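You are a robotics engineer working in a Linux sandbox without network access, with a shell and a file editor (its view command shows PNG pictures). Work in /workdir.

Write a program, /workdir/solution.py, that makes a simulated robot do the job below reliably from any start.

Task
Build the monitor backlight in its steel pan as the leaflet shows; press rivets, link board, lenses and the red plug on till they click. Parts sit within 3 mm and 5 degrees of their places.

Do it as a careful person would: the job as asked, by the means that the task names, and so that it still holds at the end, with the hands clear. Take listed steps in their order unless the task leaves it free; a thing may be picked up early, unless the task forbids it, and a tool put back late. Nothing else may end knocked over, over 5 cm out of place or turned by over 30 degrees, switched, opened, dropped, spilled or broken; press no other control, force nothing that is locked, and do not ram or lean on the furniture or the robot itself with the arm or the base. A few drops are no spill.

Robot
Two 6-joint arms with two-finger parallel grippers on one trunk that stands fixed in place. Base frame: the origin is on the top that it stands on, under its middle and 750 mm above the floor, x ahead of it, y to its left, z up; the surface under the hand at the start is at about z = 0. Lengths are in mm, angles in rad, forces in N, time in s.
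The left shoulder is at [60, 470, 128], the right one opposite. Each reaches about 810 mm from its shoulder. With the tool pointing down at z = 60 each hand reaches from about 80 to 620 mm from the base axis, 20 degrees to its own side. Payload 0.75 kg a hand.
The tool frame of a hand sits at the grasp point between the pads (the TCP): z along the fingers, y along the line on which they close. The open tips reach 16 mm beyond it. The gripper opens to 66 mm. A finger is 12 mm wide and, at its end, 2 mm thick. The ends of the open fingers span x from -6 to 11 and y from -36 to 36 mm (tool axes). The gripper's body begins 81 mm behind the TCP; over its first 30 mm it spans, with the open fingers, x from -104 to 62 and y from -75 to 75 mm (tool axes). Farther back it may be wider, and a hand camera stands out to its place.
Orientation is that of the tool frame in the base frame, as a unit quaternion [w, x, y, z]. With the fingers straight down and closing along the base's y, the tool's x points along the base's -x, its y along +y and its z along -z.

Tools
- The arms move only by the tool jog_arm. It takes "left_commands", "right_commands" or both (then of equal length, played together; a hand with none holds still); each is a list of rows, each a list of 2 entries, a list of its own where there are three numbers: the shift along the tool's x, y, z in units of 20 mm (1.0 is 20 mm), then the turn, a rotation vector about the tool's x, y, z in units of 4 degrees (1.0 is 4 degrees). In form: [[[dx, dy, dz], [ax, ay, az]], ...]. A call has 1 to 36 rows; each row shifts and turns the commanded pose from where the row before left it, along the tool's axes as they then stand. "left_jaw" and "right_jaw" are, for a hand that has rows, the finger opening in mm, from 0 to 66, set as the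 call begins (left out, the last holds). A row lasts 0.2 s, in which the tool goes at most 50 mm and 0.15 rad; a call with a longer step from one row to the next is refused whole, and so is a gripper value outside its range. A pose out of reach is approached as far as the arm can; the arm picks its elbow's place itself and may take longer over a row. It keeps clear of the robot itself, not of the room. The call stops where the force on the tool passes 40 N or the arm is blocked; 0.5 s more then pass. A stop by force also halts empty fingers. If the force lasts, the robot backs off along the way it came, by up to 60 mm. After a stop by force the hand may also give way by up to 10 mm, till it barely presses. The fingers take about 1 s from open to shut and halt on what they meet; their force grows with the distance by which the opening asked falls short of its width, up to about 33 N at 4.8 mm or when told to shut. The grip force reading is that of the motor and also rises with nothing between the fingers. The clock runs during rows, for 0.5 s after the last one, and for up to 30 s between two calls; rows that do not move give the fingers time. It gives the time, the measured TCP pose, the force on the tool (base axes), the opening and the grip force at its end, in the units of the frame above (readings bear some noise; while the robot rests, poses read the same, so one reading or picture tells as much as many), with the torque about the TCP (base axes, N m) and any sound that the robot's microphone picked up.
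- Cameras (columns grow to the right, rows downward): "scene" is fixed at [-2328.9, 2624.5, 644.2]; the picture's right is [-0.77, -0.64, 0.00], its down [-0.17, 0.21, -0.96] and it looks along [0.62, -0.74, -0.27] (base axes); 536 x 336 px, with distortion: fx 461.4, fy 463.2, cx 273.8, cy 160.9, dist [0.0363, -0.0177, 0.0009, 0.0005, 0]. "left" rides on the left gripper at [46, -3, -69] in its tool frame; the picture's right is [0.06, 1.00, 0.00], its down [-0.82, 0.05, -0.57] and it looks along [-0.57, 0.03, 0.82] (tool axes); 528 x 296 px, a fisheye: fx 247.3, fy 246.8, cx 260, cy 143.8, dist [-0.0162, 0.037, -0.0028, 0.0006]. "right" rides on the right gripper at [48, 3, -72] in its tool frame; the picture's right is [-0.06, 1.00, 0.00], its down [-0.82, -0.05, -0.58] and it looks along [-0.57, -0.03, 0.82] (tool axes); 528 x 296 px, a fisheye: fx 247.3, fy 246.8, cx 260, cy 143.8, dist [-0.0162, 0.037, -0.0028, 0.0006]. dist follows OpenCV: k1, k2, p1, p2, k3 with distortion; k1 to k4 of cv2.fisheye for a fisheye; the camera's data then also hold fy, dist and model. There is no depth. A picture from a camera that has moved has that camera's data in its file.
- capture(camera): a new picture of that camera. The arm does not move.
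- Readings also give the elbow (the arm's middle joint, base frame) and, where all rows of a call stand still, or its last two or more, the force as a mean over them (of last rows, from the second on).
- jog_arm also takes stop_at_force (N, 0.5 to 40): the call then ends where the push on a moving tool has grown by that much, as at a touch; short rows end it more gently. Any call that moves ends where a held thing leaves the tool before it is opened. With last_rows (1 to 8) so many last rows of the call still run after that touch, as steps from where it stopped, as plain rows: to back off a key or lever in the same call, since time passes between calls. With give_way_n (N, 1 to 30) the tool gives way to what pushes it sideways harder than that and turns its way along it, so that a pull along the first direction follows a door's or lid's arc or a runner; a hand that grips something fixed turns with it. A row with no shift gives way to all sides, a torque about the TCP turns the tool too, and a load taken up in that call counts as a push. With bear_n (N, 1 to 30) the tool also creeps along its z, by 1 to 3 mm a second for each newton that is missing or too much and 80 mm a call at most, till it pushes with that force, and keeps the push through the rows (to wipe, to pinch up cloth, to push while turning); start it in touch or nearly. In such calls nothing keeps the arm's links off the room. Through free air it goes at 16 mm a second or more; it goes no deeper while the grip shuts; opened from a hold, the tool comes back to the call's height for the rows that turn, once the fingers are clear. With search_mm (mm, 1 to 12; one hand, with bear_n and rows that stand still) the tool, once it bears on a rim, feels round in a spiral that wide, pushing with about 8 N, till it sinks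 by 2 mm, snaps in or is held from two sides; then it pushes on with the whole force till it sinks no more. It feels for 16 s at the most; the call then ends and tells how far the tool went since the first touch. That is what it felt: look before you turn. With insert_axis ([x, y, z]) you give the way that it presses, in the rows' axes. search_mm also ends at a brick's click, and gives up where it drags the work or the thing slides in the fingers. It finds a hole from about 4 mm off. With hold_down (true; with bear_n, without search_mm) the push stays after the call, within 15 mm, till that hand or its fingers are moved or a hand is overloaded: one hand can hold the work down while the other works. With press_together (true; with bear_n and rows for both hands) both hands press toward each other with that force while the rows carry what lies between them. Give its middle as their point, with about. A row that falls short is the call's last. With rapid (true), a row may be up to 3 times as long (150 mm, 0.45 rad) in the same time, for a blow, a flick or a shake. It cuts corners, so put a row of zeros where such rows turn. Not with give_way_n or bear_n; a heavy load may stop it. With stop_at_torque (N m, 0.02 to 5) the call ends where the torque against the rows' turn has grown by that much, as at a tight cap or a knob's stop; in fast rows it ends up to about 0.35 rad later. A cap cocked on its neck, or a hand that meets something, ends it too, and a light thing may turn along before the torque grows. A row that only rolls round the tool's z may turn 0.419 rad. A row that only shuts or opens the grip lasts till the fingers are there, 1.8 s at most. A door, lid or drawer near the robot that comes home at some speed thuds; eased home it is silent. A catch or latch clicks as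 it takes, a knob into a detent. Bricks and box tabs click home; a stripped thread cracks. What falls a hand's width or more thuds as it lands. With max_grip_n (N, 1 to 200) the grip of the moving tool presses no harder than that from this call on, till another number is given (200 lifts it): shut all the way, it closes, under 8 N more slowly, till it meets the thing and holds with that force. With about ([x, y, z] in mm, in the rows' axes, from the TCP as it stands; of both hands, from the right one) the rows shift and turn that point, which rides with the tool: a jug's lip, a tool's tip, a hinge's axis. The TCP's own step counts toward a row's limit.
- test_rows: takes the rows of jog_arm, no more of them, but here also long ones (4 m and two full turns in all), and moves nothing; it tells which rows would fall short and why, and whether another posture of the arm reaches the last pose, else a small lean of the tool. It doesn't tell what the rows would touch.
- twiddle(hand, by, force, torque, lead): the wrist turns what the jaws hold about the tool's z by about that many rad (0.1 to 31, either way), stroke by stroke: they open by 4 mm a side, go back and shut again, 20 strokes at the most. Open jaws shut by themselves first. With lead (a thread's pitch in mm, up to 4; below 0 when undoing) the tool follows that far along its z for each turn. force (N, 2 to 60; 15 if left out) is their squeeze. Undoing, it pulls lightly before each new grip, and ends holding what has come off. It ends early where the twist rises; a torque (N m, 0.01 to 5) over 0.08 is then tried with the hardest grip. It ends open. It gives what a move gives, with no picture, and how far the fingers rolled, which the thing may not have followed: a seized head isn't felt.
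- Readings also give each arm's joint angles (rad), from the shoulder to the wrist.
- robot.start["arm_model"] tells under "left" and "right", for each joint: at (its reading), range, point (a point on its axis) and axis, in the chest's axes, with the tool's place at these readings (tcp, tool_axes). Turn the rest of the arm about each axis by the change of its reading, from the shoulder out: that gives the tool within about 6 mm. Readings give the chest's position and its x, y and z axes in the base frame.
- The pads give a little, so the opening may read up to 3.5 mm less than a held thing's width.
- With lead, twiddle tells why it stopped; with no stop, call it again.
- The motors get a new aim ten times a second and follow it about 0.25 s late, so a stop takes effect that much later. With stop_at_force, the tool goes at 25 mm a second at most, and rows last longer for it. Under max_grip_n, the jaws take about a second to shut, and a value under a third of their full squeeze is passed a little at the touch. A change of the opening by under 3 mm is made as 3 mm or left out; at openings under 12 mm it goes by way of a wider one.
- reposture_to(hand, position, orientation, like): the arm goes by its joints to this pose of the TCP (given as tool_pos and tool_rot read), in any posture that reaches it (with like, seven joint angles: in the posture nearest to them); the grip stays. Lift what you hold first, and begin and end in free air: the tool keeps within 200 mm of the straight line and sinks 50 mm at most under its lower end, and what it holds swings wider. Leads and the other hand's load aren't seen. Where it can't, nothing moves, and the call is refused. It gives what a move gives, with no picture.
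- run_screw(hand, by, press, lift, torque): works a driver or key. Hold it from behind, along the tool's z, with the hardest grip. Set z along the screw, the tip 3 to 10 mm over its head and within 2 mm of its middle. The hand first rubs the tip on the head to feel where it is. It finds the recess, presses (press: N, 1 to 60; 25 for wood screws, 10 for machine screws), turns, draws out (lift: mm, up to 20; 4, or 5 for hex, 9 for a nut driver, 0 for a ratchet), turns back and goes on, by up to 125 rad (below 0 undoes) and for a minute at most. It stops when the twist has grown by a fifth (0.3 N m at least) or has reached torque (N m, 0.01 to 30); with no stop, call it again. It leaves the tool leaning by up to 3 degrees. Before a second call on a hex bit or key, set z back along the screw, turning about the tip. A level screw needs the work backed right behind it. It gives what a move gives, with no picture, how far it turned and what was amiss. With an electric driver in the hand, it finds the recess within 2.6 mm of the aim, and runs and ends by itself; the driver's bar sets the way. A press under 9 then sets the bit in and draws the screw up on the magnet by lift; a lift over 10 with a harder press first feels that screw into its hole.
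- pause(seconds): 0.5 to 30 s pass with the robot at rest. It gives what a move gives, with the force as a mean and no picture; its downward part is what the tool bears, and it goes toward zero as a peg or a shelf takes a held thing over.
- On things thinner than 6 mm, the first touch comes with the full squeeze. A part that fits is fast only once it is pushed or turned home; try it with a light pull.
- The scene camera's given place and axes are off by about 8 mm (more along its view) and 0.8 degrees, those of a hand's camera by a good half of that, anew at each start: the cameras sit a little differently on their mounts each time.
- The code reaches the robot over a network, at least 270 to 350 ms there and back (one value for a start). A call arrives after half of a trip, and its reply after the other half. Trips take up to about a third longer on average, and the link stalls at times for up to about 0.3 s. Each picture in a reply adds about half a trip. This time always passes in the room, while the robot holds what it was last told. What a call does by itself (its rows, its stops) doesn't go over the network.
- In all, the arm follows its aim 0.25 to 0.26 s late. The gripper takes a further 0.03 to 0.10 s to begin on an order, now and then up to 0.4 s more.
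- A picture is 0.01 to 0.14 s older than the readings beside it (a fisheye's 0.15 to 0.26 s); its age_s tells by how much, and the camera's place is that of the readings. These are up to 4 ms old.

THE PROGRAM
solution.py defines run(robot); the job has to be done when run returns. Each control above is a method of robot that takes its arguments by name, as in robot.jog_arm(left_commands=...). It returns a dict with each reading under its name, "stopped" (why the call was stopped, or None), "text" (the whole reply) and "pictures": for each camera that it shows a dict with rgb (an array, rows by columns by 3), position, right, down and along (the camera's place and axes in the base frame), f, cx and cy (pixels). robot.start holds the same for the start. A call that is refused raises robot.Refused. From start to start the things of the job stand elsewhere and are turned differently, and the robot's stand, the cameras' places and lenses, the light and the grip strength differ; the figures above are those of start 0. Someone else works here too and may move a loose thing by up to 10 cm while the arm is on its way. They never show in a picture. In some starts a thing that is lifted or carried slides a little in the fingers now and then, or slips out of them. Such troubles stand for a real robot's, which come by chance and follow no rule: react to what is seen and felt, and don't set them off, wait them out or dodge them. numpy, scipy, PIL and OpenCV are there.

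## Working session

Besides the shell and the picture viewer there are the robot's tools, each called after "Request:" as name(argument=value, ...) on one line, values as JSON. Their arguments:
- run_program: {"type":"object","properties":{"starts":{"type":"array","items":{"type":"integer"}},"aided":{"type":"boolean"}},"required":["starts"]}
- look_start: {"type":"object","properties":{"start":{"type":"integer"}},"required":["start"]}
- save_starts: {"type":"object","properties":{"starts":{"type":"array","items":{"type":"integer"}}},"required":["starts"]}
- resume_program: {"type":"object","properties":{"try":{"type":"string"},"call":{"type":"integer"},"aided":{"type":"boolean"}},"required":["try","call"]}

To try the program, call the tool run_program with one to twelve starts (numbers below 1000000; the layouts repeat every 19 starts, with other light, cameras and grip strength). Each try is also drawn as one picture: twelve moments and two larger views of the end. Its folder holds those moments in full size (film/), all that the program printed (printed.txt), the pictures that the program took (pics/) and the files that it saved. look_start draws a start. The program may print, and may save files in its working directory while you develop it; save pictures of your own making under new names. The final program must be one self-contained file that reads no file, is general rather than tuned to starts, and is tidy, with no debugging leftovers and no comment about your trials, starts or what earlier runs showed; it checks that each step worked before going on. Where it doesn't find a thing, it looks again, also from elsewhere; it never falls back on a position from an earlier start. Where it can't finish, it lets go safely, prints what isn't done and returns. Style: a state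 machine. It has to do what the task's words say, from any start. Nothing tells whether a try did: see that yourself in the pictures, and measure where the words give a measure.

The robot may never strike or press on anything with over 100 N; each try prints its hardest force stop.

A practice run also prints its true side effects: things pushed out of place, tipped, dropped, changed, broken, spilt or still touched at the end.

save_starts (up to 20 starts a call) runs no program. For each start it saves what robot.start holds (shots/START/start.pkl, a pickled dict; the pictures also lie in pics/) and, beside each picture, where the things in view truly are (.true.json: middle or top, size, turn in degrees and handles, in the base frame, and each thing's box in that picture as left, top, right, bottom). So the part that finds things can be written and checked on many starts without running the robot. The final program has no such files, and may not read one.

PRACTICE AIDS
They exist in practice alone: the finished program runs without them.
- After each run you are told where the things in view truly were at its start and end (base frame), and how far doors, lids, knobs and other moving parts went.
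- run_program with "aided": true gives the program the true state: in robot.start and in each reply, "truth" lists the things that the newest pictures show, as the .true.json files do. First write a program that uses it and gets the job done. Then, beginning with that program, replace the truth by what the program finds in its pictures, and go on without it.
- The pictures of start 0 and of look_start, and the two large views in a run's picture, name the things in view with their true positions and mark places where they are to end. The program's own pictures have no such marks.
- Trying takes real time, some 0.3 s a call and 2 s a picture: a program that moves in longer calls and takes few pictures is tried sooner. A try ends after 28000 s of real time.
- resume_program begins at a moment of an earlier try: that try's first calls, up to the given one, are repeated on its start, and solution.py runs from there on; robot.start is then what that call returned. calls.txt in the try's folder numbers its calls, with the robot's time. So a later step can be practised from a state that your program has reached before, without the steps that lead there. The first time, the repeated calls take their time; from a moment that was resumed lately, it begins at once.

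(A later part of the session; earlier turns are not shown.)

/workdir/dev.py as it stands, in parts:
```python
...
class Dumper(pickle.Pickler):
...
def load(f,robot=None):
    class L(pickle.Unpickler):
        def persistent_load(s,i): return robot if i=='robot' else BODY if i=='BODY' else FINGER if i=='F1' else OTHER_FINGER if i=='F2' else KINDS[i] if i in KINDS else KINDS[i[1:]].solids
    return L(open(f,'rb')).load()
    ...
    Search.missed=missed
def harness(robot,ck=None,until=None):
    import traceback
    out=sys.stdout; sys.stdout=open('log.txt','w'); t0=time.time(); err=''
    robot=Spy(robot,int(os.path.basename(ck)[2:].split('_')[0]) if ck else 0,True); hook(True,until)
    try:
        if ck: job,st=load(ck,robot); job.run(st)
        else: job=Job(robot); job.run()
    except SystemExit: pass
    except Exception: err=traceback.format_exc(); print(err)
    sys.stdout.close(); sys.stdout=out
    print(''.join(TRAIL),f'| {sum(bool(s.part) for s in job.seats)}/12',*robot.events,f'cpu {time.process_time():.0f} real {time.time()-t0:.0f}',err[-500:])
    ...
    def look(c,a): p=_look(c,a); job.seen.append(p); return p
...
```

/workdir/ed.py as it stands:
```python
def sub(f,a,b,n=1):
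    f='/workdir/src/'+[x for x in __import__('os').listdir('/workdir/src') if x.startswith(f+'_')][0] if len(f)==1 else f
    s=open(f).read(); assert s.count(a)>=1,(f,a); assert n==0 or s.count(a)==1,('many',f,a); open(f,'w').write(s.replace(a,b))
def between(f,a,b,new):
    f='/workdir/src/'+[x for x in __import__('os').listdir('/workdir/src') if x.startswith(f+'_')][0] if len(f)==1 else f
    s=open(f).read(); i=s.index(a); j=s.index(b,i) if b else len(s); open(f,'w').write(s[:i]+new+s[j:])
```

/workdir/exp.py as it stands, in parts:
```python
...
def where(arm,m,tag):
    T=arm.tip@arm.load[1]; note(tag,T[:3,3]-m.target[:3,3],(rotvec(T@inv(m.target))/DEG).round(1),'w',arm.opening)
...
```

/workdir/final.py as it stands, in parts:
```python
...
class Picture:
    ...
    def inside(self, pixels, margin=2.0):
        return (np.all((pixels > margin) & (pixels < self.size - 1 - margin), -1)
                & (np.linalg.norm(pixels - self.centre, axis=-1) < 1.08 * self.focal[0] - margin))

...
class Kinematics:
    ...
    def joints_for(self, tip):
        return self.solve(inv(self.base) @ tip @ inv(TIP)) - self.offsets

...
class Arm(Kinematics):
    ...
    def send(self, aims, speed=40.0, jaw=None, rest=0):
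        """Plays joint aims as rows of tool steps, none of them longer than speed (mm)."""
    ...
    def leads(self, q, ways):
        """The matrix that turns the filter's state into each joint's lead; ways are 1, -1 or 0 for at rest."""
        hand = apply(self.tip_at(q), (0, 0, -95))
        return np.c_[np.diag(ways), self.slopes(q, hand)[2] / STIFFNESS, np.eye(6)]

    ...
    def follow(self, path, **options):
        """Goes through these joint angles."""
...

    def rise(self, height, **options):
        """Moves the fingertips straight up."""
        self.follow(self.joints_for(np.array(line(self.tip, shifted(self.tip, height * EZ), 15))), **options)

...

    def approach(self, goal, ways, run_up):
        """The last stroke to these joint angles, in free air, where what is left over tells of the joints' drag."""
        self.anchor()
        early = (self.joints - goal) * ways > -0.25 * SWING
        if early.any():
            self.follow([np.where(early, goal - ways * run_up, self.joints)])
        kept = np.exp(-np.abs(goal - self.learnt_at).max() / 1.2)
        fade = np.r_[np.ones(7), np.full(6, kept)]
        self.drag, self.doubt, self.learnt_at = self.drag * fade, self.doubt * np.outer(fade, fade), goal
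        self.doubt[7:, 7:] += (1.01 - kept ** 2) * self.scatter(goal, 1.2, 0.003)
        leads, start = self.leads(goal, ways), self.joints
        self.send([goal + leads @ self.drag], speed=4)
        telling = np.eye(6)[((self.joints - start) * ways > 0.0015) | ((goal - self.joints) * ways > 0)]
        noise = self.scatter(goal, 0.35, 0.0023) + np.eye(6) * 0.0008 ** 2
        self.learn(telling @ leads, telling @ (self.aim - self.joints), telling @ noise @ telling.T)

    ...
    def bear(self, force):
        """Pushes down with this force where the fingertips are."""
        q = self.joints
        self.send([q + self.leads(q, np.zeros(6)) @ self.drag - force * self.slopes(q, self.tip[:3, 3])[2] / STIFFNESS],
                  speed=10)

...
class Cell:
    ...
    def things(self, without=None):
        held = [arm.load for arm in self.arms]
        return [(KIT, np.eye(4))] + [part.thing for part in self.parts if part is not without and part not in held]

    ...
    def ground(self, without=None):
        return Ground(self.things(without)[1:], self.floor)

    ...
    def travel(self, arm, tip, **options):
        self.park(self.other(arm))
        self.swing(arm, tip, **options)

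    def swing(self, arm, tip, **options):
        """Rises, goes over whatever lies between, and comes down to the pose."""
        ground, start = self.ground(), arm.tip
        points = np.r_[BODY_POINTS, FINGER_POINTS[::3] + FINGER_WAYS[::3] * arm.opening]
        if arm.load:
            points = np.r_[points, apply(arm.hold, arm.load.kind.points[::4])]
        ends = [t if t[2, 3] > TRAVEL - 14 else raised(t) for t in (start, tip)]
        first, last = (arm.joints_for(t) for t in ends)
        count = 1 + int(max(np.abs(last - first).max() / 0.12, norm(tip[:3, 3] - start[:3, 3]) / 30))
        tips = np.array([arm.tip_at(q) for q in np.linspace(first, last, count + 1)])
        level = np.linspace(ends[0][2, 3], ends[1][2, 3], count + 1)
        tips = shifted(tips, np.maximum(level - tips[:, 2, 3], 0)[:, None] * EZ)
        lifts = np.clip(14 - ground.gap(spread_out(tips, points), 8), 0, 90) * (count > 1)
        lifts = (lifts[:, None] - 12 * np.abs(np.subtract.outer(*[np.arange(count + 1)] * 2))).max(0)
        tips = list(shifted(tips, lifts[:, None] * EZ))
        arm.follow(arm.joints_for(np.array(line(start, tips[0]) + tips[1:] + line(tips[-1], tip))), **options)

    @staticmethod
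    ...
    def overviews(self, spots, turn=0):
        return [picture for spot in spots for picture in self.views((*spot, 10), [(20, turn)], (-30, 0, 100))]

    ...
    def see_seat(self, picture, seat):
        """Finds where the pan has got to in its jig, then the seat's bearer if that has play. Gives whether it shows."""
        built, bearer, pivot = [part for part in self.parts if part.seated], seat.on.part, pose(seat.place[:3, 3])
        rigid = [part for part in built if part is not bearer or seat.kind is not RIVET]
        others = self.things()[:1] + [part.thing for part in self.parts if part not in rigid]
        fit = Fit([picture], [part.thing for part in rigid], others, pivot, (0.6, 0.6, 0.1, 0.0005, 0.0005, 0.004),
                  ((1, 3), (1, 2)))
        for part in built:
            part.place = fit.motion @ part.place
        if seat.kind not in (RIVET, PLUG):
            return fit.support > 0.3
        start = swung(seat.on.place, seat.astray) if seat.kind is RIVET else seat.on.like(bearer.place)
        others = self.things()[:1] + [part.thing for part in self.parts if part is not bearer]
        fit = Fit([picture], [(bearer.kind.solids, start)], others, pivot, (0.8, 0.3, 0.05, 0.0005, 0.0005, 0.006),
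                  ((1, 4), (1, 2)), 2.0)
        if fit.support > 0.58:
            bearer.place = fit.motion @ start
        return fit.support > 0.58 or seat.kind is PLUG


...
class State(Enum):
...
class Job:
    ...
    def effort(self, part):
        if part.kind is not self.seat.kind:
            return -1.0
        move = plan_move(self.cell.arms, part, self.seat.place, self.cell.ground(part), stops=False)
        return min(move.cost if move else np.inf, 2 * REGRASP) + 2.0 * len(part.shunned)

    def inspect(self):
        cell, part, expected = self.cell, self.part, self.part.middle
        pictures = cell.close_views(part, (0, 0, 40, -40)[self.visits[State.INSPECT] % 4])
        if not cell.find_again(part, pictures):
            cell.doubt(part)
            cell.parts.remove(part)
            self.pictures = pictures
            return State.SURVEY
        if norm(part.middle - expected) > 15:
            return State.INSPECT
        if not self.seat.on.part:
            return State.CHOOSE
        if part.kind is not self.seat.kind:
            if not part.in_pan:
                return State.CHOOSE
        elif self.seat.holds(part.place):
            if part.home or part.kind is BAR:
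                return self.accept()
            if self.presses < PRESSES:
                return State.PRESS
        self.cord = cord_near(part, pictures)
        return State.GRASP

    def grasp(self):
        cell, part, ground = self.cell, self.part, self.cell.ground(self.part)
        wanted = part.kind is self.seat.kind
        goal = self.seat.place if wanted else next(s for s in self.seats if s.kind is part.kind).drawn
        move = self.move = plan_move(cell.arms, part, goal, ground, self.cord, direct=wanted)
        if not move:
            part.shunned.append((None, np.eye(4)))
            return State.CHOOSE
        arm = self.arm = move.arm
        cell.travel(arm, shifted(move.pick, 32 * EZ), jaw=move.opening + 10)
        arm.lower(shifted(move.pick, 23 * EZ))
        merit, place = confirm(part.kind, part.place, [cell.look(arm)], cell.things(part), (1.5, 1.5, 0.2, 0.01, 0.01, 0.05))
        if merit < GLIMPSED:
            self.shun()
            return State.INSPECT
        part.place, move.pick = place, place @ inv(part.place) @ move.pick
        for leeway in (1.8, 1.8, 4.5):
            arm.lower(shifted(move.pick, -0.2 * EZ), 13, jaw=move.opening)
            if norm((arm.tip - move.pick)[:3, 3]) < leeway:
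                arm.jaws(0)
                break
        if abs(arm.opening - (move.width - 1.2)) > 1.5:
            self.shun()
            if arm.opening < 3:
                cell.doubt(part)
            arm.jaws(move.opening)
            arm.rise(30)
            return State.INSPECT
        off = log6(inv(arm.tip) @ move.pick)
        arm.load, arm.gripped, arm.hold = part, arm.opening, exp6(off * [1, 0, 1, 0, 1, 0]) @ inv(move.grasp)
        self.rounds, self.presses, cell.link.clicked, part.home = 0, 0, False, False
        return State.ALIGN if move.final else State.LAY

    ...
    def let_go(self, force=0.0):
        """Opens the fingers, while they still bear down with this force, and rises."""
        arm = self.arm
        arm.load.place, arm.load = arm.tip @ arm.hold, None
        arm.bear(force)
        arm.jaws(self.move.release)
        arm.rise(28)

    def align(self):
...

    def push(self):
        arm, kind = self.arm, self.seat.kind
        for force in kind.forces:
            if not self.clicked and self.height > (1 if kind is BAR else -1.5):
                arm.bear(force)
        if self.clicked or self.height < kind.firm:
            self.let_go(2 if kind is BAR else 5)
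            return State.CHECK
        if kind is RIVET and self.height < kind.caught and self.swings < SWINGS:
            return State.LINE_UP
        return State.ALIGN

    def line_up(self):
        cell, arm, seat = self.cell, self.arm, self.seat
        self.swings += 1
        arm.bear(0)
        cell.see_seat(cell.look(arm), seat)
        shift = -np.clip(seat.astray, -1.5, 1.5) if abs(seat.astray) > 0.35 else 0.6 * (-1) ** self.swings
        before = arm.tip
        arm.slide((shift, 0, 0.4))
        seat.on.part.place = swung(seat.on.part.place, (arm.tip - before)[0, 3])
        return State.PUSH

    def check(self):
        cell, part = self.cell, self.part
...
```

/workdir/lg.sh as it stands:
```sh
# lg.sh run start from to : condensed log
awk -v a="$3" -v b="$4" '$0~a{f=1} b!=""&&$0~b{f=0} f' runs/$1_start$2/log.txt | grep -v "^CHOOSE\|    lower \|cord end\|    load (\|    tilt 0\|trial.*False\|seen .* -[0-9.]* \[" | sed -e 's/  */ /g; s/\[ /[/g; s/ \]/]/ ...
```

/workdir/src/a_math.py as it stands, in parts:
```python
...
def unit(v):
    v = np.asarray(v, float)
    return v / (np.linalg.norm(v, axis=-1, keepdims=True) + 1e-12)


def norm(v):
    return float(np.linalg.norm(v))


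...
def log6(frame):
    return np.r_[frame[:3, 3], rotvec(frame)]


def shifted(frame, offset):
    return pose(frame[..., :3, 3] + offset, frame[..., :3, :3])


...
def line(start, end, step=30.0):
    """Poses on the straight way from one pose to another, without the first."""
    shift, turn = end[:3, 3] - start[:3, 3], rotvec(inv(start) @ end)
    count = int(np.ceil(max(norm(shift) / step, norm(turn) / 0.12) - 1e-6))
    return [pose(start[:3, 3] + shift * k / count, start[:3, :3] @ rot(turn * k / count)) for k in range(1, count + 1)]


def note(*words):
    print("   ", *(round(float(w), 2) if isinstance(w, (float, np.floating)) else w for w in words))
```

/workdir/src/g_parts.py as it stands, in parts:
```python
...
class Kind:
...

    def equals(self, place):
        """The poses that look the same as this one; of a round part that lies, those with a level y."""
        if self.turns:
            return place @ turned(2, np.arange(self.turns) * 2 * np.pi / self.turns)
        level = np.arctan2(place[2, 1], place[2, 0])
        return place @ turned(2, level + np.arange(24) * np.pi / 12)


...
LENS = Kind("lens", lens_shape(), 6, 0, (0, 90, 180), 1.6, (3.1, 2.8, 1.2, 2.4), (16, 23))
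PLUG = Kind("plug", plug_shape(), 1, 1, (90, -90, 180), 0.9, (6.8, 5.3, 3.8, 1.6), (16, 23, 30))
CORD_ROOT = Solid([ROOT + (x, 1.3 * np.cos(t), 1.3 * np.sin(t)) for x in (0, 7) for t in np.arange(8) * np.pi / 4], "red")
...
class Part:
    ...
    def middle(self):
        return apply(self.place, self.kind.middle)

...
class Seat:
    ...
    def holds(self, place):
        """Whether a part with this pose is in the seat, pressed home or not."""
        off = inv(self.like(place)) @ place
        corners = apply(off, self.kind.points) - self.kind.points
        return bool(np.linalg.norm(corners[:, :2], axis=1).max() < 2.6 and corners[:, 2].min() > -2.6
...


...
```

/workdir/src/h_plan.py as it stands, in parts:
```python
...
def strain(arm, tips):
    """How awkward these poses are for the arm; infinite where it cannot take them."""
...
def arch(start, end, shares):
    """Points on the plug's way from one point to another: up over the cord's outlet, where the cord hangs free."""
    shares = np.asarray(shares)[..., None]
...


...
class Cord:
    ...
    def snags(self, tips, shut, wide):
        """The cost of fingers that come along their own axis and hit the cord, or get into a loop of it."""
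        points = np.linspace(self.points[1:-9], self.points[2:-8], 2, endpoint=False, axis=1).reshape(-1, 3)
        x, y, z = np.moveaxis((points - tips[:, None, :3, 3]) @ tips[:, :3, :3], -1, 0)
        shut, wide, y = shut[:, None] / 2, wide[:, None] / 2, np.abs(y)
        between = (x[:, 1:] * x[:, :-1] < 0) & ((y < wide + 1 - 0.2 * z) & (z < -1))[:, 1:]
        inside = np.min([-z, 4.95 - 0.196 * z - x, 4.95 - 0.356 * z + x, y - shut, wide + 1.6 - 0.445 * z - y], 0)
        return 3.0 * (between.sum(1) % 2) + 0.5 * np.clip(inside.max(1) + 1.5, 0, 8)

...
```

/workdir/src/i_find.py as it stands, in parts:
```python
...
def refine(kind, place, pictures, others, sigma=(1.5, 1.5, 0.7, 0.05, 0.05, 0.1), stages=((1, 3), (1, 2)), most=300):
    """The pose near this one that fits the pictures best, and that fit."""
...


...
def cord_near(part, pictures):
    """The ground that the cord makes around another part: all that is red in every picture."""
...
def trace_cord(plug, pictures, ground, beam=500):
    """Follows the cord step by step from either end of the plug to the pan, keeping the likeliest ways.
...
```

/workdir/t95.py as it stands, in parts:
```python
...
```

View /workdir/v/a.png

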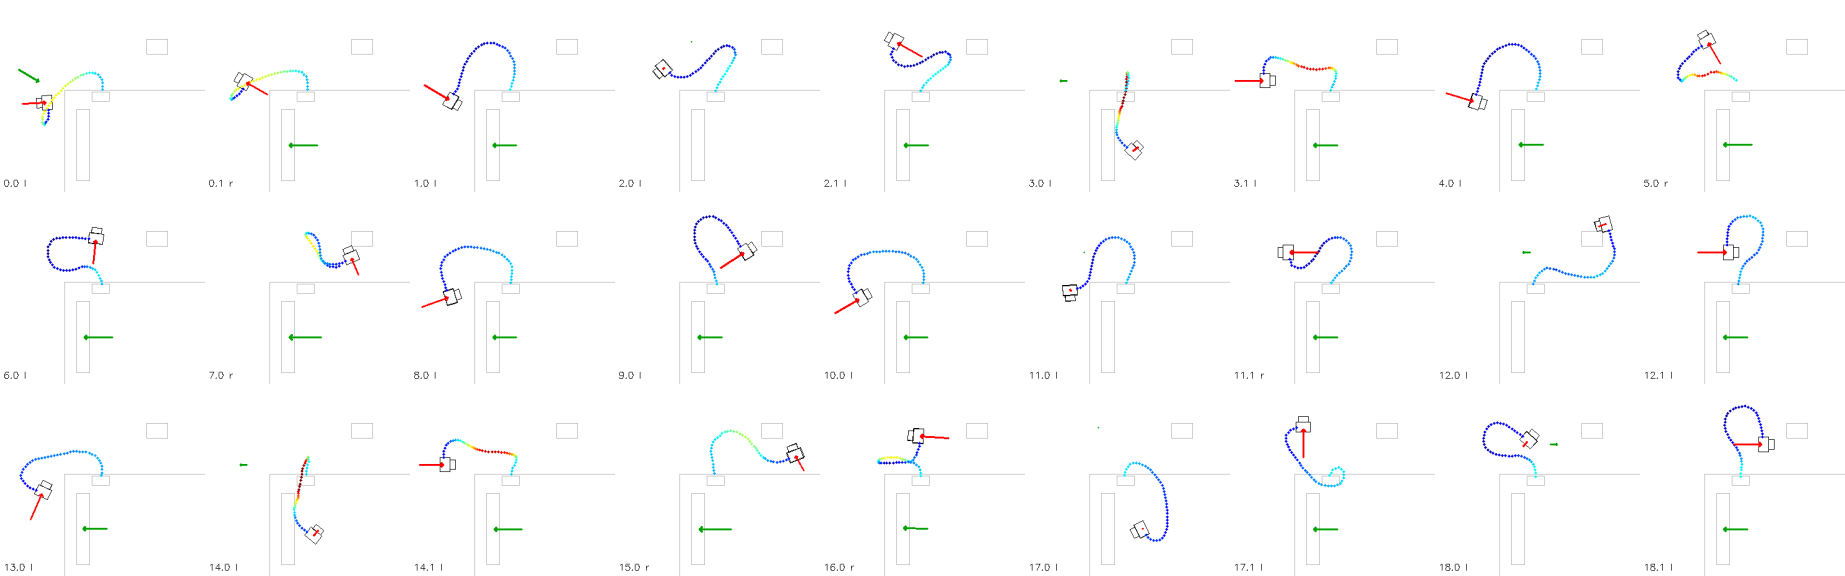

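```bash
cd /workdir && cat > e3.py <<'EOF'
from ed import *
sub('h','0.5 * np.clip(inside.max(1) + 1.5, 0, 8)','np.sqrt(np.clip(inside.max(1) + 1.5, 0, 9))')
# approach along the fingers
between('e','    def rise(self','    def approach(self','''    def rise(self, height, way=EZ, **options):
        """Moves the fingertips up in a straight line."""
        self.follow(self.joints_for(np.array(line(self.tip, shifted(self.tip, height * way), 15))), **options)

    def lower(self, tip, clear=0.0, way=EZ, jaw=None):
        """Comes slowly down to a pose, with every joint turning one way only.

        Where the pose may be in touch with something, it first stops clear above it, to see that it is on course.
        Gives where it stopped.
        """
        poses = shifted(tip, np.outer((0, clear, clear + 6), way))
        end, near, top = self.joints_for(poses)
        ways = np.where(end - top > -1e-3, 1, -1)
        top = near - ways * np.maximum((near - top) * ways, SWING)
        below = (poses[1] - self.tip)[2, 3]
        path = [self.joints_for(shifted(self.tip, below / way[2] * way)), top] if below > 1 else [top]
        for leeway in (0.8, 1.1, np.inf) if clear else (np.inf,):
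            self.follow(path, jaw=jaw)
            self.approach(near, ways, np.maximum(1.3 * SWING, (near - top) * ways))
            stop, path = self.tip, [top]
            note("lower", (stop - poses[1])[:3, 3], self.drag[:6] * 1000)
            if norm(np.cross((stop - poses[1])[:3, 3], unit(way))) < leeway:
                break
        if clear:
            self.send([end + self.leads(end, ways) @ self.drag], speed=4)
        return stop

''')
sub('g','''    def equals(self, place):''','''    def way_out(self, tip):
        """The way by which the fingers come and go: from above, or along themselves where they may be under a cord."""
        return -tip[:3, 2] / max(-tip[2, 2], 0.7) if self is PLUG else EZ

    def equals(self, place):''')
sub('k','''        cell.travel(arm, shifted(move.pick, 32 * EZ), jaw=move.opening + 10)
        arm.lower(shifted(move.pick, 23 * EZ))
''','''        way = part.kind.way_out(move.pick)
        cell.travel(arm, shifted(move.pick, 32 * way), jaw=move.opening + 10 * (part.kind is not PLUG))
        arm.lower(shifted(move.pick, 23 * way), way=way)
''')
sub('k','arm.lower(shifted(move.pick, -0.2 * EZ), 13, jaw=move.opening)','arm.lower(shifted(move.pick, -0.2 * EZ), 13, way, move.opening)')
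sub('k','''            arm.rise(30)
''','''            arm.rise(30, way)
''')
sub('k','''        arm.rise(28)
''','''        arm.rise(28, self.part.kind.way_out(arm.tip))
''')
# tracing
sub('k','''        if not self.seat.on.part:
            return State.CHOOSE
        if part.kind is not self.seat.kind:
''','''        if not self.seat.on.part:
            return State.CHOOSE
        if part.kind is PLUG:
            pictures += cell.overviews([(part.middle[:2] + 2 * OUTLET[:2]) / 3 + (20, 0)])
            part.place, self.cord = trace_cord(part.place, pictures, cell.ground(part))
        else:
            self.cord = cord_near(part, pictures)
        if part.kind is not self.seat.kind:
''')
sub('k','''        self.cord = cord_near(part, pictures)
        return State.GRASP''','''        return State.GRASP''')
sub('k','''        if part.kind is not self.seat.kind:
            return -1.0''','''        if part.kind is not self.seat.kind:
            return -1.0''')
# arch
sub('j','''        tips = shifted(tips, np.maximum(level - tips[:, 2, 3], 0)[:, None] * EZ)
''','''        tips = shifted(tips, np.maximum(level - tips[:, 2, 3], 0)[:, None] * EZ)
        if arm.load and arm.load.kind is PLUG and count > 2:
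            offsets = arch(ends[0][:3, 3], ends[1][:3, 3], np.linspace(0, 1, count + 1)) - tips[:, :3, 3]
            arches = (shifted(tips, share * offsets) for share in (1, 0.8, 0.6, 0.4, 0.2))
            tips = next((each for each in arches if np.isfinite(strain(arm, each)).all()), tips)
''')
EOF
python3 e3.py; W=200 bash lg.sh 032 113 560 900 | grep -v lower | head -70
```

```text
ALIGN lens n=560 | held 0 0.52 [-0.51 -0.32 0.02 -0. -0.91 0.19] | pan 0.91 500 [0.01 0.09] [-0.21 -0.24] | belief [-34.2 -58.6 31.1] tilt 1 truth [0.2 0.6 -0.1] 1
FIT lens n=565 | tap [0. 0.] [-0.27 0.2 6.14] [-0.29 0.63 1.63]
PUSH lens n=573 | push 16 [-0.14 0.46 1.26] | [call 575] {'heard': 'snap'} | push 23 [-0.08 0.36 0.47] True
CHECK lens n=578 | belief [-34.1 -58.3 23.1] tilt 0 truth [-0.9 0.3 -0.1] 0
INSPECT plug n=578 | seen plug [112.59 76.57 13.26] 2.45 [-0.73 0.68 0.02] | belief [112.6 76.6 13.3] tilt 89 truth [-0.6 0.4 -0.3] 90
GRASP plug n=586 | plan left False 7.97 [1, 0] 30.8 [110. 107.05 12.5] | confirm 0.97 104 1.85 [-0.01 -0.1 -0.1] | at [-1.28 0.18 -0.02] | grip 16.9 17.8
LAY plug n=600 | laid [-0.57 -1.28 0.73]
INSPECT plug n=611 | seen plug [108.67 104.61 14.08] 2.43 [-0.04 0.95 0.3] | seen plug [108.61 104.62 14.09] 2.41 [-0.04 0.95 0.3] | belief [108.7 104.6 14.1] tilt 73 truth [0.3 0.4 -0.1] 73
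GRASP plug n=617 | plan left True 4.08 [43, -30] 30.8 [-0.29 91.73 34.99] | confirm 0.96 101 1.94 [0.09 -0.26 -0.14] | at [-1.17 -0.31 0.17] | grip 16.9 17.8
ALIGN plug n=627 | held 0 0.79 [0.37 -0.02 2.81 -0.39 3.26 0.73] | pan 0.81 500 [-0.07 0.04] [-0.32 -0.21] | bearer 0.89 410 [-0.03 -0.23 -0.03] off [-0.03 -0.23 -0.03] | belief [0.5 91.9 48.6] tilt 4
FIT plug n=632 | tap [0. 0.] [0.42 -0.35 9.43] [0.38 -0.26 6.3]
PUSH plug n=641 | push 16 [0.06 1.21 3.76] | push 23 [-0.16 3.1 0.69] | [call 644] {'heard': 'snap'} | push 30 [-0.4 4.28 -1.08] True
CHECK plug n=647 | belief [-0.4 91.5 37.9] tilt 0 truth [-0.6 1.5 1.1] 6
AUDIT plug n=647 | confirm 0.97 62 2.03 [0.09 -0.18 -0.26] | audit rivet 2.61 | confirm 1.0 27 1.97 [0.02 -0.32 -0.66] | audit rivet 2.57 | confirm 0.79 67 0.95 [-0.52 -0.02 0.86] | audit lens 1.43 | 
FINISH plug n=651 |The backlight is built.
```

```bash
cd /workdir && cat > e4.py <<'EOF'
from ed import *
between('k','    def push(self):','    def line_up','''    def push(self):
        arm, kind, start = self.arm, self.seat.kind, self.arm.tip
        for force in kind.forces:
            tipping = kind is PLUG and norm((arm.tip - start)[:2, 3]) > 2.5
            if not (self.clicked or tipping) and self.height > (1 if kind is BAR else -1.5):
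                arm.bear(force)
                note("push", force, (arm.tip @ arm.hold - self.move.target)[:3, 3], self.clicked)
        if self.clicked or (self.plug_is_in() if kind is PLUG else self.height < kind.firm):
            self.let_go(2 if kind is BAR else 5)
            return State.CHECK
        if kind is RIVET and self.height < kind.caught and self.swings < SWINGS:
            return State.LINE_UP
        return State.ALIGN

    def plug_is_in(self):
        """Whether the plug's nose is seen to be in the socket; as it can tip in the fingers, their height won't tell."""
        cell, seat = self.cell, self.seat
        self.arm.bear(5)
        place, fit = refine(PLUG, shifted(seat.place, 2 * EZ), [cell.look(self.arm)], cell.things(),
                            (1.5, 1.5, 1.5, 0.1, 0.1, 0.05), ((2, 4), (1, 3), (1, 2)))
        note("in?", fit.support, fit.count, log6(inv(seat.place) @ place) * np.repeat([1, 1 / DEG], 3), seat.holds(place))
        return fit.support > 0.6 and seat.holds(place)

''')
sub('g','(6.8, 5.3, 3.8, 1.6), (16, 23, 30)','(6.8, 5.3, 3.8, 3.8), (16, 23, 30)')
sub('j','''        if seat.kind not in (RIVET, PLUG):
            return fit.support > 0.3
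''','''        if seat.kind not in (RIVET, PLUG) or fit.support < 0.3:
            return fit.support > 0.3
''')
sub('dev.py',"def harness(robot,ck=None,until=None):","def harness(robot,ck=None,until=None,skip=()):")
sub('dev.py',"else: job=Job(robot); job.run()","else: job=Job(robot); job.seats[:]=[s for s in job.seats if s.kind not in skip]; job.run()")
EOF
python3 e4.py; cat > solution.py <<'EOF'
import os,sys; os.environ['OPENBLAS_NUM_THREADS']='1'; sys.path.insert(0,'/workdir')
from dev import *
def run(robot):
    harness(robot,skip=(RIVET,LENS))
EOF
python3 -c "
import solution
print([ (s,s%19) for s in range(127,172)])"; python3 t98.py 032_114_567 031_100_943 031_95_641
```

```text
[(127, 13), (128, 14), (129, 15), (130, 16), (131, 17), (132, 18), (133, 0), (134, 1), (135, 2), (136, 3), (137, 4), (138, 5), (139, 6), (140, 7), (141, 8), (142, 9), (143, 10), (144, 11), (145, 12), (146, 13), (147, 14), (148, 15), (149, 16), (150, 17), (151, 18), (152, 0), (153, 1), (154, 2), (155, 3), (156, 4), (157, 5), (158, 6), (159, 7), (160, 8), (161, 9), (162, 10), (163, 11), (164, 12), (165, 13), (166, 14), (167, 15), (168, 16), (169, 17), (170, 18), (171, 0)]
0 0 left False 15.9 40 40 17.8 30.8 snag [1.01] wind 0.0 [105.  85.  12.] 1.6s
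0 1 right True 3.7 -50 40 17.8 26.8 snag [0.] wind -3.1 [-0. 92. 35.] 0.0s
5 0 right True 7.0 40 -50 17.8 30.8 snag [3.] wind -2.3 [ 0. 93. 35.] 1.7s
0 0 left False 16.4 40 40 17.8 26.8 snag [1.01] wind 0.7 [ 81. 151.  12.] 1.6s
0 1 right True 7.8 -40 50 17.8 30.8 snag [3.] wind -2.7 [-0. 93. 35.] 1.5s
```

Request:
run_program(starts=[133,131,145,135,136,144], aided=true)

```text
start 133: the program ran to its end; ended at 730 s after 377 calls; force stops 0; side effects: none; picture: runs/033_start133/film.png
truly, at the start (base frame, mm): white light bar middle [378.0, 180.0, 19.0], turned 0.0 degrees; white light bar middle [378.0, 245.0, 19.0], turned 0.0 degrees; round lens middle [474.0, 29.0, 12.0], turned 139.0 degrees; round lens middle [411.0, -237.0, 12.0], turned 120.0 degrees; round lens middle [395.0, -331.0, 9.0], turned 1.0 degrees; black push rivet middle [428.0, -146.0, 13.0], turned -64.0 degrees; round lens middle [481.0, -331.0, 9.0], turned 111.0 degrees; round lens middle [544.0, -315.0, 9.0], turned 24.0 degrees; black push rivet middle [358.0, -255.0, 17.0], turned -90.0 degrees; green link board middle [296.0, -285.0, 15.0], turned 90.0 degrees; red power plug middle [430.0, 135.0, 13.0], turned -62.0 degrees; red power lead middle [438.0, 108.0, 29.0]; steel backlight pan middle [378.0, -5.0, 17.0], turned -90.0 degrees; black kit board middle [378.0, -5.0, 8.0], turned -90.0 degrees; leaflet middle [646.0, -5.0, 133.0], turned -90.0 degrees; yellow cloth middle [404.0, 422.0, 22.0], its own corners [[294.0, 391.0, 1.0], [418.0, 385.0, 1.0], [448.0, 502.0, 1.0], [375.0, 368.0, 22.0]], 18% lying open
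truly, at the end (base frame, mm): white light bar middle [344.0, -6.0, 19.0], turned -90.0 degrees; white light bar middle [412.0, -5.0, 19.0], turned -90.0 degrees; round lens middle [474.0, 29.0, 12.0], turned 139.0 degrees; round lens middle [411.0, -237.0, 12.0], turned 120.0 degrees; round lens middle [395.0, -331.0, 9.0], turned 1.0 degrees; black push rivet middle [428.0, -146.0, 13.0], turned -64.0 degrees; round lens middle [518.0, -159.0, 12.0], turned 158.0 degrees; round lens middle [481.0, -331.0, 9.0], turned 111.0 degrees; round lens middle [544.0, -315.0, 9.0], turned 24.0 degrees; black push rivet middle [358.0, -255.0, 17.0], turned -90.0 degrees; green link board middle [378.0, 87.0, 27.0], turned -90.0 degrees; red power plug middle [378.0, 87.0, 38.0], turned -91.0 degrees; yellow cloth middle [404.0, 422.0, 22.0], its own corners [[294.0, 391.0, 1.0], [418.0, 385.0, 1.0], [448.0, 502.0, 1.0], [375.0, 368.0, 22.0]], 18% lying open; red power lead middle [434.0, 77.0, 43.0]; coils carton middle [308.0, 434.0, -194.0], turned -91.0 degrees; black kit board middle [378.0, -5.0, 8.0], turned -90.0 degrees
S B:igafuci B:igafuci K:igafucPc P:igLigaf--uafuafuafuaLigafucA. | 4/12 cpu 99 real 1360

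start 131: the program ran to its end; ended at 832 s after 413 calls; force stops 0; side effects: none; picture: runs/033_start131/film.png
truly, at the start (base frame, mm): white light bar middle [378.0, 230.0, 19.0], turned 0.0 degrees; white light bar middle [378.0, 295.0, 19.0], turned 0.0 degrees; round lens middle [520.0, -82.0, 12.0], turned 180.0 degrees; round lens middle [412.0, -281.0, 9.0], turned -177.0 degrees; round lens middle [499.0, -273.0, 12.0], turned 50.0 degrees; black push rivet middle [519.0, 9.0, 13.0], turned 24.0 degrees; round lens middle [532.0, -237.0, 12.0], turned -106.0 degrees; round lens middle [388.0, -225.0, 12.0], turned 36.0 degrees; black push rivet middle [338.0, -257.0, 13.0], turned -25.0 degrees; green link board middle [288.0, -180.0, 15.0], turned 0.0 degrees; red power plug middle [376.0, 98.0, 16.0], turned -74.0 degrees; steel backlight pan middle [378.0, 45.0, 17.0], turned -90.0 degrees; red power lead middle [414.0, 81.0, 18.0]; black kit board middle [378.0, 45.0, 8.0], turned -90.0 degrees; leaflet middle [650.0, 67.0, 133.0], turned -91.0 degrees; feet carton middle [688.0, -385.0, 25.0], turned -83.0 degrees
truly, at the end (base frame, mm): white light bar middle [412.0, 45.0, 19.0], turned -90.0 degrees; white light bar middle [343.0, 45.0, 19.0], turned -90.0 degrees; round lens middle [520.0, -82.0, 12.0], turned 180.0 degrees; round lens middle [412.0, -281.0, 9.0], turned -177.0 degrees; round lens middle [499.0, -273.0, 12.0], turned 50.0 degrees; black push rivet middle [519.0, 9.0, 13.0], turned 24.0 degrees; round lens middle [484.0, -88.0, 12.0], turned 61.0 degrees; round lens middle [532.0, -237.0, 12.0], turned -106.0 degrees; round lens middle [388.0, -225.0, 12.0], turned 36.0 degrees; black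 push rivet middle [338.0, -257.0, 13.0], turned -25.0 degrees; green link board middle [378.0, 137.0, 27.0], turned 90.0 degrees; red power plug middle [378.0, 137.0, 38.0], turned -89.0 degrees; yellow cloth middle [404.0, 472.0, 22.0], its own corners [[294.0, 441.0, 1.0], [418.0, 435.0, 1.0], [448.0, 552.0, 1.0], [375.0, 418.0, 22.0]], 18% lying open; red power lead middle [413.0, 118.0, 31.0]; steel backlight pan middle [378.0, 45.0, 17.0], turned -90.0 degrees; black kit board middle [378.0, 45.0, 8.0], turned -90.0 degrees
truly, parts that move: spares box lid turns from 90 (shut) to 0 (open) degrees: -0 at the start, -0 to -0 on the way, -0 at the end
S P:igLi B:igafuci B:igafuci K:igigafuc P:igaf-------ucigiigLigafucA. | 4/12 cpu 121 real 1447

start 145: the program ran to its end; ended at 906 s after 486 calls; force stops 0; side effects: none; picture: runs/033_start145/film.png
truly, at the start (base frame, mm): white light bar middle [328.0, 230.0, 19.0], turned 0.0 degrees; white light bar middle [328.0, 295.0, 19.0], turned 0.0 degrees; round lens middle [341.0, -138.0, 12.0], turned 15.0 degrees; round lens middle [396.0, -217.0, 12.0], turned -44.0 degrees; round lens middle [471.0, -188.0, 12.0], turned -128.0 degrees; black push rivet middle [438.0, -136.0, 13.0], turned -39.0 degrees; round lens middle [294.0, -125.0, 12.0], turned 24.0 degrees; round lens middle [341.0, -189.0, 12.0], turned 167.0 degrees; round lens middle [354.0, -242.0, 12.0], turned -57.0 degrees; black push rivet middle [271.0, -156.0, 13.0], turned 42.0 degrees; green link board middle [310.0, -317.0, 8.0], turned -140.0 degrees; red power plug middle [467.0, 31.0, 13.0], turned 81.0 degrees; steel backlight pan middle [328.0, 45.0, 17.0], turned -90.0 degrees; red power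 lead middle [416.0, 60.0, 17.0]; black kit board middle [328.0, 45.0, 8.0], turned -90.0 degrees; leaflet middle [596.0, 45.0, 133.0], turned -90.0 degrees
truly, at the end (base frame, mm): white light bar middle [362.0, 46.0, 19.0], turned -90.0 degrees; white light bar middle [293.0, 46.0, 19.0], turned -90.0 degrees; round lens middle [341.0, -138.0, 12.0], turned 15.0 degrees; round lens middle [396.0, -217.0, 12.0], turned -44.0 degrees; round lens middle [471.0, -188.0, 12.0], turned -128.0 degrees; black push rivet middle [438.0, -136.0, 13.0], turned -39.0 degrees; round lens middle [294.0, -125.0, 12.0], turned 24.0 degrees; round lens middle [341.0, -189.0, 12.0], turned 167.0 degrees; round lens middle [354.0, -242.0, 12.0], turned -57.0 degrees; black push rivet middle [271.0, -156.0, 13.0], turned 42.0 degrees; green link board middle [327.0, 138.0, 27.0], turned -90.0 degrees; red power plug middle [327.0, 138.0, 38.0], turned -90.0 degrees; yellow cloth middle [354.0, 472.0, 22.0], its own corners [[244.0, 441.0, 1.0], [367.0, 435.0, 1.0], [398.0, 553.0, 1.0], [325.0, 418.0, 22.0]], 18% lying open; red power lead middle [378.0, 128.0, 34.0]; steel backlight pan middle [328.0, 46.0, 17.0], turned -90.0 degrees; black kit board middle [328.0, 45.0, 8.0], turned -90.0 degrees
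S B:igafuci B:igafuci K:iS K:igafuc P:igLigaf--uafuafucigafuafuafuafuaLigLigafucA. | 4/12 cpu 125 real 1681

start 135: the program ran to its end; ended at 521 s after 260 calls; force stops 0; side effects: none; picture: runs/033_start135/film.png
truly, at the start (base frame, mm): white light bar middle [328.0, 230.0, 19.0], turned 0.0 degrees; white light bar middle [328.0, 295.0, 19.0], turned 0.0 degrees; round lens middle [283.0, -107.0, 12.0], turned -58.0 degrees; round lens middle [337.0, -213.0, 12.0], turned 119.0 degrees; round lens middle [371.0, -222.0, 12.0], turned -83.0 degrees; black push rivet middle [330.0, -118.0, 13.0], turned 18.0 degrees; round lens middle [470.0, -165.0, 12.0], turned -115.0 degrees; round lens middle [429.0, -230.0, 12.0], turned 85.0 degrees; round lens middle [478.0, -235.0, 12.0], turned -53.0 degrees; black push rivet middle [281.0, -330.0, 6.0], turned -146.0 degrees; green link board middle [246.0, -247.0, 15.0], turned -73.0 degrees; red power plug middle [421.0, 182.0, 13.0], turned 131.0 degrees; steel backlight pan middle [328.0, 45.0, 17.0], turned -90.0 degrees; black kit board middle [328.0, 45.0, 8.0], turned -90.0 degrees; red power lead middle [425.0, 123.0, 16.0]; leaflet middle [596.0, 45.0, 133.0], turned -90.0 degrees
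truly, at the end (base frame, mm): white light bar middle [362.0, 45.0, 19.0], turned -90.0 degrees; white light bar middle [293.0, 45.0, 19.0], turned -90.0 degrees; round lens middle [283.0, -107.0, 12.0], turned -58.0 degrees; round lens middle [337.0, -213.0, 12.0], turned 119.0 degrees; round lens middle [371.0, -222.0, 12.0], turned -83.0 degrees; black push rivet middle [330.0, -118.0, 13.0], turned 18.0 degrees; round lens middle [470.0, -165.0, 12.0], turned -115.0 degrees; round lens middle [429.0, -230.0, 12.0], turned 85.0 degrees; round lens middle [478.0, -235.0, 12.0], turned -53.0 degrees; black push rivet middle [281.0, -330.0, 6.0], turned -146.0 degrees; green link board middle [328.0, 137.0, 27.0], turned 90.0 degrees; red power plug middle [328.0, 137.0, 38.0], turned -89.0 degrees; yellow cloth middle [354.0, 472.0, 22.0], its own corners [[244.0, 441.0, 1.0], [367.0, 435.0, 1.0], [398.0, 553.0, 1.0], [325.0, 418.0, 22.0]], 18% lying open; red power lead middle [379.0, 127.0, 47.0]; steel backlight pan middle [328.0, 45.0, 17.0], turned -90.0 degrees; black kit board middle [328.0, 45.0, 8.0], turned -90.0 degrees
truly, parts that move: spares box right lid wing turns from 90 (shut) to 0 (open) degrees: 0 at the start, 0 to 0 on the way, 0 at the end
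S B:igafuci B:igafuci K:igafuc P:igLigafucA. | 4/12 cpu 78 real 829

start 136: the program ran to its end; ended at 890 s after 441 calls; force stops 0; side effects: none; picture: runs/033_start136/film.png
truly, at the start (base frame, mm): white light bar middle [278.0, 180.0, 19.0], turned 0.0 degrees; white light bar middle [278.0, 245.0, 19.0], turned 0.0 degrees; round lens middle [266.0, -162.0, 12.0], turned -116.0 degrees; round lens middle [432.0, -334.0, 5.0], turned -144.0 degrees; round lens middle [410.0, -292.0, 12.0], turned -54.0 degrees; black push rivet middle [409.0, 79.0, 13.0], turned -54.0 degrees; round lens middle [305.0, -158.0, 12.0], turned 61.0 degrees; round lens middle [424.0, -236.0, 12.0], turned -62.0 degrees; round lens middle [308.0, -242.0, 12.0], turned -15.0 degrees; black push rivet middle [237.0, -383.0, 6.0], turned 86.0 degrees; green link board middle [190.0, -288.0, 15.0], turned 163.0 degrees; red power plug middle [272.0, 54.0, 16.0], turned 6.0 degrees; red power lead middle [329.0, 68.0, 37.0]; steel backlight pan middle [278.0, -5.0, 17.0], turned -90.0 degrees; black kit board middle [278.0, -5.0, 8.0], turned -90.0 degrees; leaflet middle [546.0, -5.0, 133.0], turned -90.0 degrees
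truly, at the end (base frame, mm): white light bar middle [313.0, -4.0, 19.0], turned -90.0 degrees; white light bar middle [245.0, -4.0, 19.0], turned -90.0 degrees; round lens middle [266.0, -162.0, 12.0], turned -116.0 degrees; round lens middle [432.0, -334.0, 5.0], turned -144.0 degrees; round lens middle [410.0, -292.0, 12.0], turned -54.0 degrees; round lens middle [305.0, -158.0, 12.0], turned 61.0 degrees; round lens middle [424.0, -236.0, 12.0], turned -62.0 degrees; round lens middle [308.0, -242.0, 12.0], turned -15.0 degrees; black push rivet middle [237.0, -383.0, 6.0], turned 86.0 degrees; green link board middle [279.0, 88.0, 27.0], turned -90.0 degrees; red power plug middle [280.0, 88.0, 40.0], turned -92.0 degrees; yellow cloth middle [304.0, 422.0, 22.0], its own corners [[194.0, 391.0, 1.0], [317.0, 385.0, 1.0], [348.0, 503.0, 1.0], [275.0, 368.0, 22.0]], 18% lying open; red power lead middle [346.0, 75.0, 45.0]; bezel clips carton middle [588.0, 345.0, 21.0], turned -96.0 degrees; hinges carton middle [578.0, 465.0, 26.0], turned -93.0 degrees; feet carton middle [588.0, -435.0, 25.0], turned -83.0 degrees
truly, parts that move: spares box lid flap turns from 90 (shut) to 0 (open) degrees: 0 at the start, 0 to 0 on the way, 0 at the end
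S P:igLRiS P:igLi B:igaf--uci B:igaf-uci K:igafucPc P:igLigLigLigaf-ucA. | 4/12 stopped in row 6 (left hand)@66 cpu 129 real 1354

start 144: the program ran to its end; ended at 1178 s after 616 calls; force stops 0; side effects: none; picture: runs/033_start144/film.png
truly, at the start (base frame, mm): white light bar middle [328.0, 180.0, 19.0], turned 0.0 degrees; white light bar middle [328.0, 245.0, 19.0], turned 0.0 degrees; round lens middle [454.0, -183.0, 12.0], turned 44.0 degrees; round lens middle [379.0, -308.0, 12.0], turned -54.0 degrees; round lens middle [454.0, -285.0, 12.0], turned -63.0 degrees; black push rivet middle [437.0, 43.0, 13.0], turned -59.0 degrees; round lens middle [391.0, -211.0, 12.0], turned -126.0 degrees; round lens middle [497.0, -327.0, 5.0], turned 125.0 degrees; round lens middle [343.0, -273.0, 12.0], turned 28.0 degrees; black push rivet middle [271.0, -261.0, 13.0], turned 14.0 degrees; green link board middle [231.0, -336.0, 12.0], turned 135.0 degrees; red power plug middle [383.0, 134.0, 13.0], turned 105.0 degrees; steel backlight pan middle [328.0, -5.0, 17.0], turned -90.0 degrees; black kit board middle [328.0, -5.0, 8.0], turned -90.0 degrees; red power lead middle [423.0, 87.0, 16.0]; leaflet middle [596.0, -5.0, 133.0], turned -90.0 degrees
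truly, at the end (base frame, mm): white light bar middle [294.0, -5.0, 19.0], turned -90.0 degrees; white light bar middle [362.0, -5.0, 19.0], turned -90.0 degrees; round lens middle [454.0, -183.0, 12.0], turned 44.0 degrees; round lens middle [379.0, -308.0, 12.0], turned -54.0 degrees; round lens middle [454.0, -285.0, 12.0], turned -63.0 degrees; round lens middle [391.0, -211.0, 12.0], turned -126.0 degrees; round lens middle [497.0, -327.0, 5.0], turned 125.0 degrees; round lens middle [343.0, -273.0, 12.0], turned 28.0 degrees; black push rivet middle [271.0, -261.0, 13.0], turned 14.0 degrees; green link board middle [328.0, 87.0, 27.0], turned -90.0 degrees; red power plug middle [328.0, 87.0, 38.0], turned -90.0 degrees; yellow cloth middle [354.0, 422.0, 22.0], its own corners [[244.0, 391.0, 1.0], [368.0, 385.0, 1.0], [398.0, 502.0, 1.0], [325.0, 368.0, 22.0]], 18% lying open; red power lead middle [382.0, 80.0, 48.0]; coils carton middle [258.0, 434.0, -194.0], turned -91.0 degrees; steel backlight pan middle [328.0, -5.0, 17.0], turned -90.0 degrees; black kit board middle [328.0, -5.0, 8.0], turned -90.0 degrees
S B:igafuci B:igafuci K:igafuc P:igLigaf-----uaf--------af--------af-----uaLigLigigigLigafucA. | 4/12 cpu 122 real 2353
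```

```bash
cd /workdir; cat > pl.sh <<'EOF'
# plug part of a log
W=${W:-330} bash lg.sh $1 $2 0 2000 | grep -E '^[A-Z_]+ plug' | sed -E 's/\| seen plug [^|]*//g; s/\| confirm [^|]*//g; s/\| pan [^|]*//g'
EOF
W=700 bash pl.sh 033 133; echo; W=700 bash pl.sh 033 136
```

```text
INSPECT plug n=168 | cord 1 47.21 1.99 | belief [52.4 139.8 13.3] tilt 90 truth [-0.4 0.2 -0.3] 90
GRASP plug n=176 | plan left False 15.31 [40, 40] 30.8 [81.47 150.55 12.5] | at [0.8 -0.57 -0.06] | grip 17.0 17.8
LAY plug n=189 | laid [0.57 -0.09 0.43]
INSPECT plug n=200 | cord 0 47.97 3.2 | belief [79.2 146.5 13.3] tilt 89 truth [-0.2 0.5 -0.3] 90
GRASP plug n=208 | plan right True 6.65 [-49, 40] 23.8 [0.05 91.94 34.84] | at [-0.01 0.32 -0.45] | grip 16.7 17.8
ALIGN plug n=226 | held 2 0.82 [-3.05 0.72 -1.88 0.21 1.78 -1.1] | bearer 0.88 100 [0.2 -0.01 -0.01] off [0.2 -0.01 -0.01] | belief [2. 89.7 50.8] tilt 2 truth [-1. 2.3 -3.8] 26
FIT plug n=232 | tap [0. 0.] [0.27 -0.37 10.36] [0.43 -0.15 10.33] | tap [0. 1.2] [0.41 0.8 9.41] [0.42 1.66 6.06] | tap [-0.2 -1.4] [0.05 -1.42 9.58] [-0.1 0.18 5.8]
PUSH plug n=254 | push 16 [-0.26 -0.77 5.01] | push 23 [-0.2 -1.46 4.51] | push 30 [0.1 -5.64 0.79] | in? 0.38 60 [-0.54 -0.71 -1.1 -3.42 -2.61 -1.05] True
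ALIGN plug n=259 | held 0 0.63 [0.67 -0.44 0.19 -0.16 0.09 0.96] | bearer 0.93 109 [-0.01 -0.02 -0.02] off [-0.01 -0.02 -0.02] | belief [0.5 92.5 53.3] tilt 1 truth [-0.5 6.5 2.7] 61
FIT plug n=264 | tap [0. 0.] [0.36 -0.04 9.5] [0.03 -0.65 1.61]
PUSH plug n=268 | push 16 [-0.1 -0.87 0.73] | push 23 [-0.18 -1.02 0.61] | push 30 [-0.18 -2.47 -0.82] | in? 0.36 53 [-0.03 -1.03 2.35 3.71 -1.13 1.74] True
ALIGN plug n=273 | held 1 0.7 [2.04 -0.11 1.45 -0.01 -2.61 -0.62] | bearer 0.9 149 [0. -0.11 -0.02] off [0. -0.11 -0.02] | belief [-0.2 93.7 52.3] tilt 3 truth [-0.8 4.3 4.7] 72
FIT plug n=278 | tap [0. 0.] [-0.14 -0.68 9.52] [-0.29 0.09 2.09]
PUSH plug n=283 | push 16 [-0.46 -0.89 -1.5] | push 23 [-0.32 -1.11 -1.71] | in? 0.77 93 [-1.8 0.68 1.01 -1.45 6.21 1.69]
ALIGN plug n=287 | held 1 0.93 [2.62 0.14 0.78 -0.05 0.61 0.74] | bearer 0.82 152 [-0.03 -0.04 -0.01] off [-0.03 -0.04 -0.01] | belief [-1.3 94.6 54.5] tilt 1 truth [-0.7 1.4 3.5] 75
FIT plug n=292 | tap [0. 0.] [-0.23 0.03 9.41] [0.16 0.77 2.55]
PUSH plug n=296 | push 16 [-0.47 0.07 -0.3] | push 23 [-0.41 -0.01 -0.44] | push 30 [-0.58 -1.09 -1.92] | in? 0.74 68 [-0.34 -2.27 4.59 1.76 -0.4 0.16]
ALIGN plug n=301 | belief [-1. 90.6 35.9] tilt 1 truth [0. 1.4 5.1] 81
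LAY plug n=301 | laid [2.62 -0.07 5.85]
INSPECT plug n=320 | cord 1 46.93 0.66 | belief [68.9 139.3 17.4] tilt 48 truth [0.1 -0.3 -0.4] 51
GRASP plug n=330 | plan left True 7.69 [-28, 10] 30.8 [-0.11 91.78 34.85] | at [-0.1 0.34 -0.97] | grip 17.0 17.8
ALIGN plug n=345 | held 3 0.76 [-0.22 0.6 3.5 0.4 -1.39 -1.] | bearer 0.91 221 [0.03 -0.15 -0.04] off [0.03 -0.15 -0.04] | belief [0.8 93.2 45.1] tilt 1 truth [-0.8 0.8 1.9] 4
FIT plug n=350 | tap [0. 0.] [-0.71 0.5 10.01] [-0.07 -0.11 3.99]
PUSH plug n=358 | push 16 [0.75 -0.3 1.88] | [call 360] {'heard': 'snap'} | push 23 [0.4 -0.21 -2.49] True
CHECK plug n=363 | belief [-0. 91.6 37.8] tilt 0 truth [0. 0.4 0.2] 1
AUDIT plug n=363 | audit light bar 0.92 | audit light bar 0.7 | audit plug 1.31
FINISH plug n=375 |The backlight is built.

INSPECT plug n=46 | cord 0 48.52 2.12 | belief [-5.4 58.5 16.1] tilt 90 truth [-0.6 0.5 -0.1] 90
GRASP plug n=54 | plan left False 10.41 [10, 10] 30.8 [80. 145.05 12.5] | at [0.09 -0. 0.35] | grip 17.0 17.8
LAY plug n=65 | [call 66] stopped in row 6 (left hand): the held thing left the tool; the commanded pose is now the measured one {'stopped in row 6 (left hand)': 'the held thing left the tool; the commanded pose is now the measured one'} |Lay was interrupted: stopped in row 6 (left hand): the held thing left the tool; the commanded pose is now the measured one
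RECOVER plug n=66
INSPECT plug n=67 | belief [56. 55.1 26.3] tilt 83 truth [-65. -0.1 -10.3] 90
INSPECT plug n=113 | cord 1 48.54 3.94 | belief [-8.7 55.1 16.3] tilt 90 truth [-0.3 -0.1 -0.3] 90
GRASP plug n=121 | plan left False 10.53 [10, 10] 30.8 [80. 145.05 12.5] | at [0.64 0.04 1.07] | grip 16.8 17.8
LAY plug n=131 | laid [0.09 0.79 2.35]
INSPECT plug n=142 | cord 1 49.42 1.03 | belief [75.6 150.2 18.1] tilt 118 truth [0.4 -0.2 -0.1] 119
INSPECT plug n=298 | cord 0 49.15 2.26 | belief [74.8 150. 18.3] tilt 116 truth [0.2 0. -0.3] 116
GRASP plug n=306 | plan left False 10.76 [-6, 20] 30.8 [105. 123.05 12.5] | at [-0.01 0.06 -0.42] | grip 17.0 17.8
LAY plug n=316 | laid [-0.85 0.61 1.96]
INSPECT plug n=327 | cord 1 49.27 5.25 | belief [102.2 132.9 18.4] tilt 130 truth [-0.2 0.1 -0.4] 130
GRASP plug n=335 | plan left False 11.45 [-10, 30] 30.8 [105. 145.05 12.5] | at [-1.08 0.11 -1.28] | grip 16.8 17.8
LAY plug n=348 | laid [0.69 -0.12 1.67]
INSPECT plug n=359 | cord 1 49.36 3.27 | belief [103.1 153.9 18.6] tilt 134 truth [-0.1 0.1 -0.6] 133
GRASP plug n=367 | plan left False 10.96 [-14, 30] 30.8 [2.45 168.53 12.5] | at [-0.02 0.81 -0.07] | grip 16.8 17.8
LAY plug n=377 | laid [0.03 -0.22 2.53]
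INSPECT plug n=388 | cord 0 48.86 2.02 | belief [12.3 165.4 15.4] tilt 88 truth [-0.3 -0.4 -0.4] 90
GRASP plug n=396 | plan left True 4.6 [-48, 40] 30.8 [0.52 92.15 35.26] | at [-0.25 -0.78 0.2] | grip 17.0 17.8
ALIGN plug n=406 | held 0 0.74 [0.17 -0.32 -0.33 0.22 -5.42 -1.02] | bearer 0.93 135 [0.11 -0. -0.01] off [0.11 0. -0.01] | tilt -3 | belief [0.8 92.5 51.] tilt 5 truth [0.2 0.5 -2.] 2
FIT plug n=411 | tap [0. 0.] [-0.38 0.37 9.09] [-0.51 0.08 8.] | tap [0.2 -1.] [0.14 -1.61 11.04] [-0.52 -1.6 6.75]
PUSH plug n=426 | push 16 [-0.32 -1.55 4.12] | [call 428] {'heard': 'snap'} | push 23 [-0.46 -1.46 1.23] True
CHECK plug n=431 | belief [0.4 91.9 38.1] tilt 0 truth [-0.4 0.1 -0.1] 1
AUDIT plug n=431 | audit light bar 0.73 | audit light bar 0.58 | audit plug 1.21
FINISH plug n=439 |The backlight is built.
```

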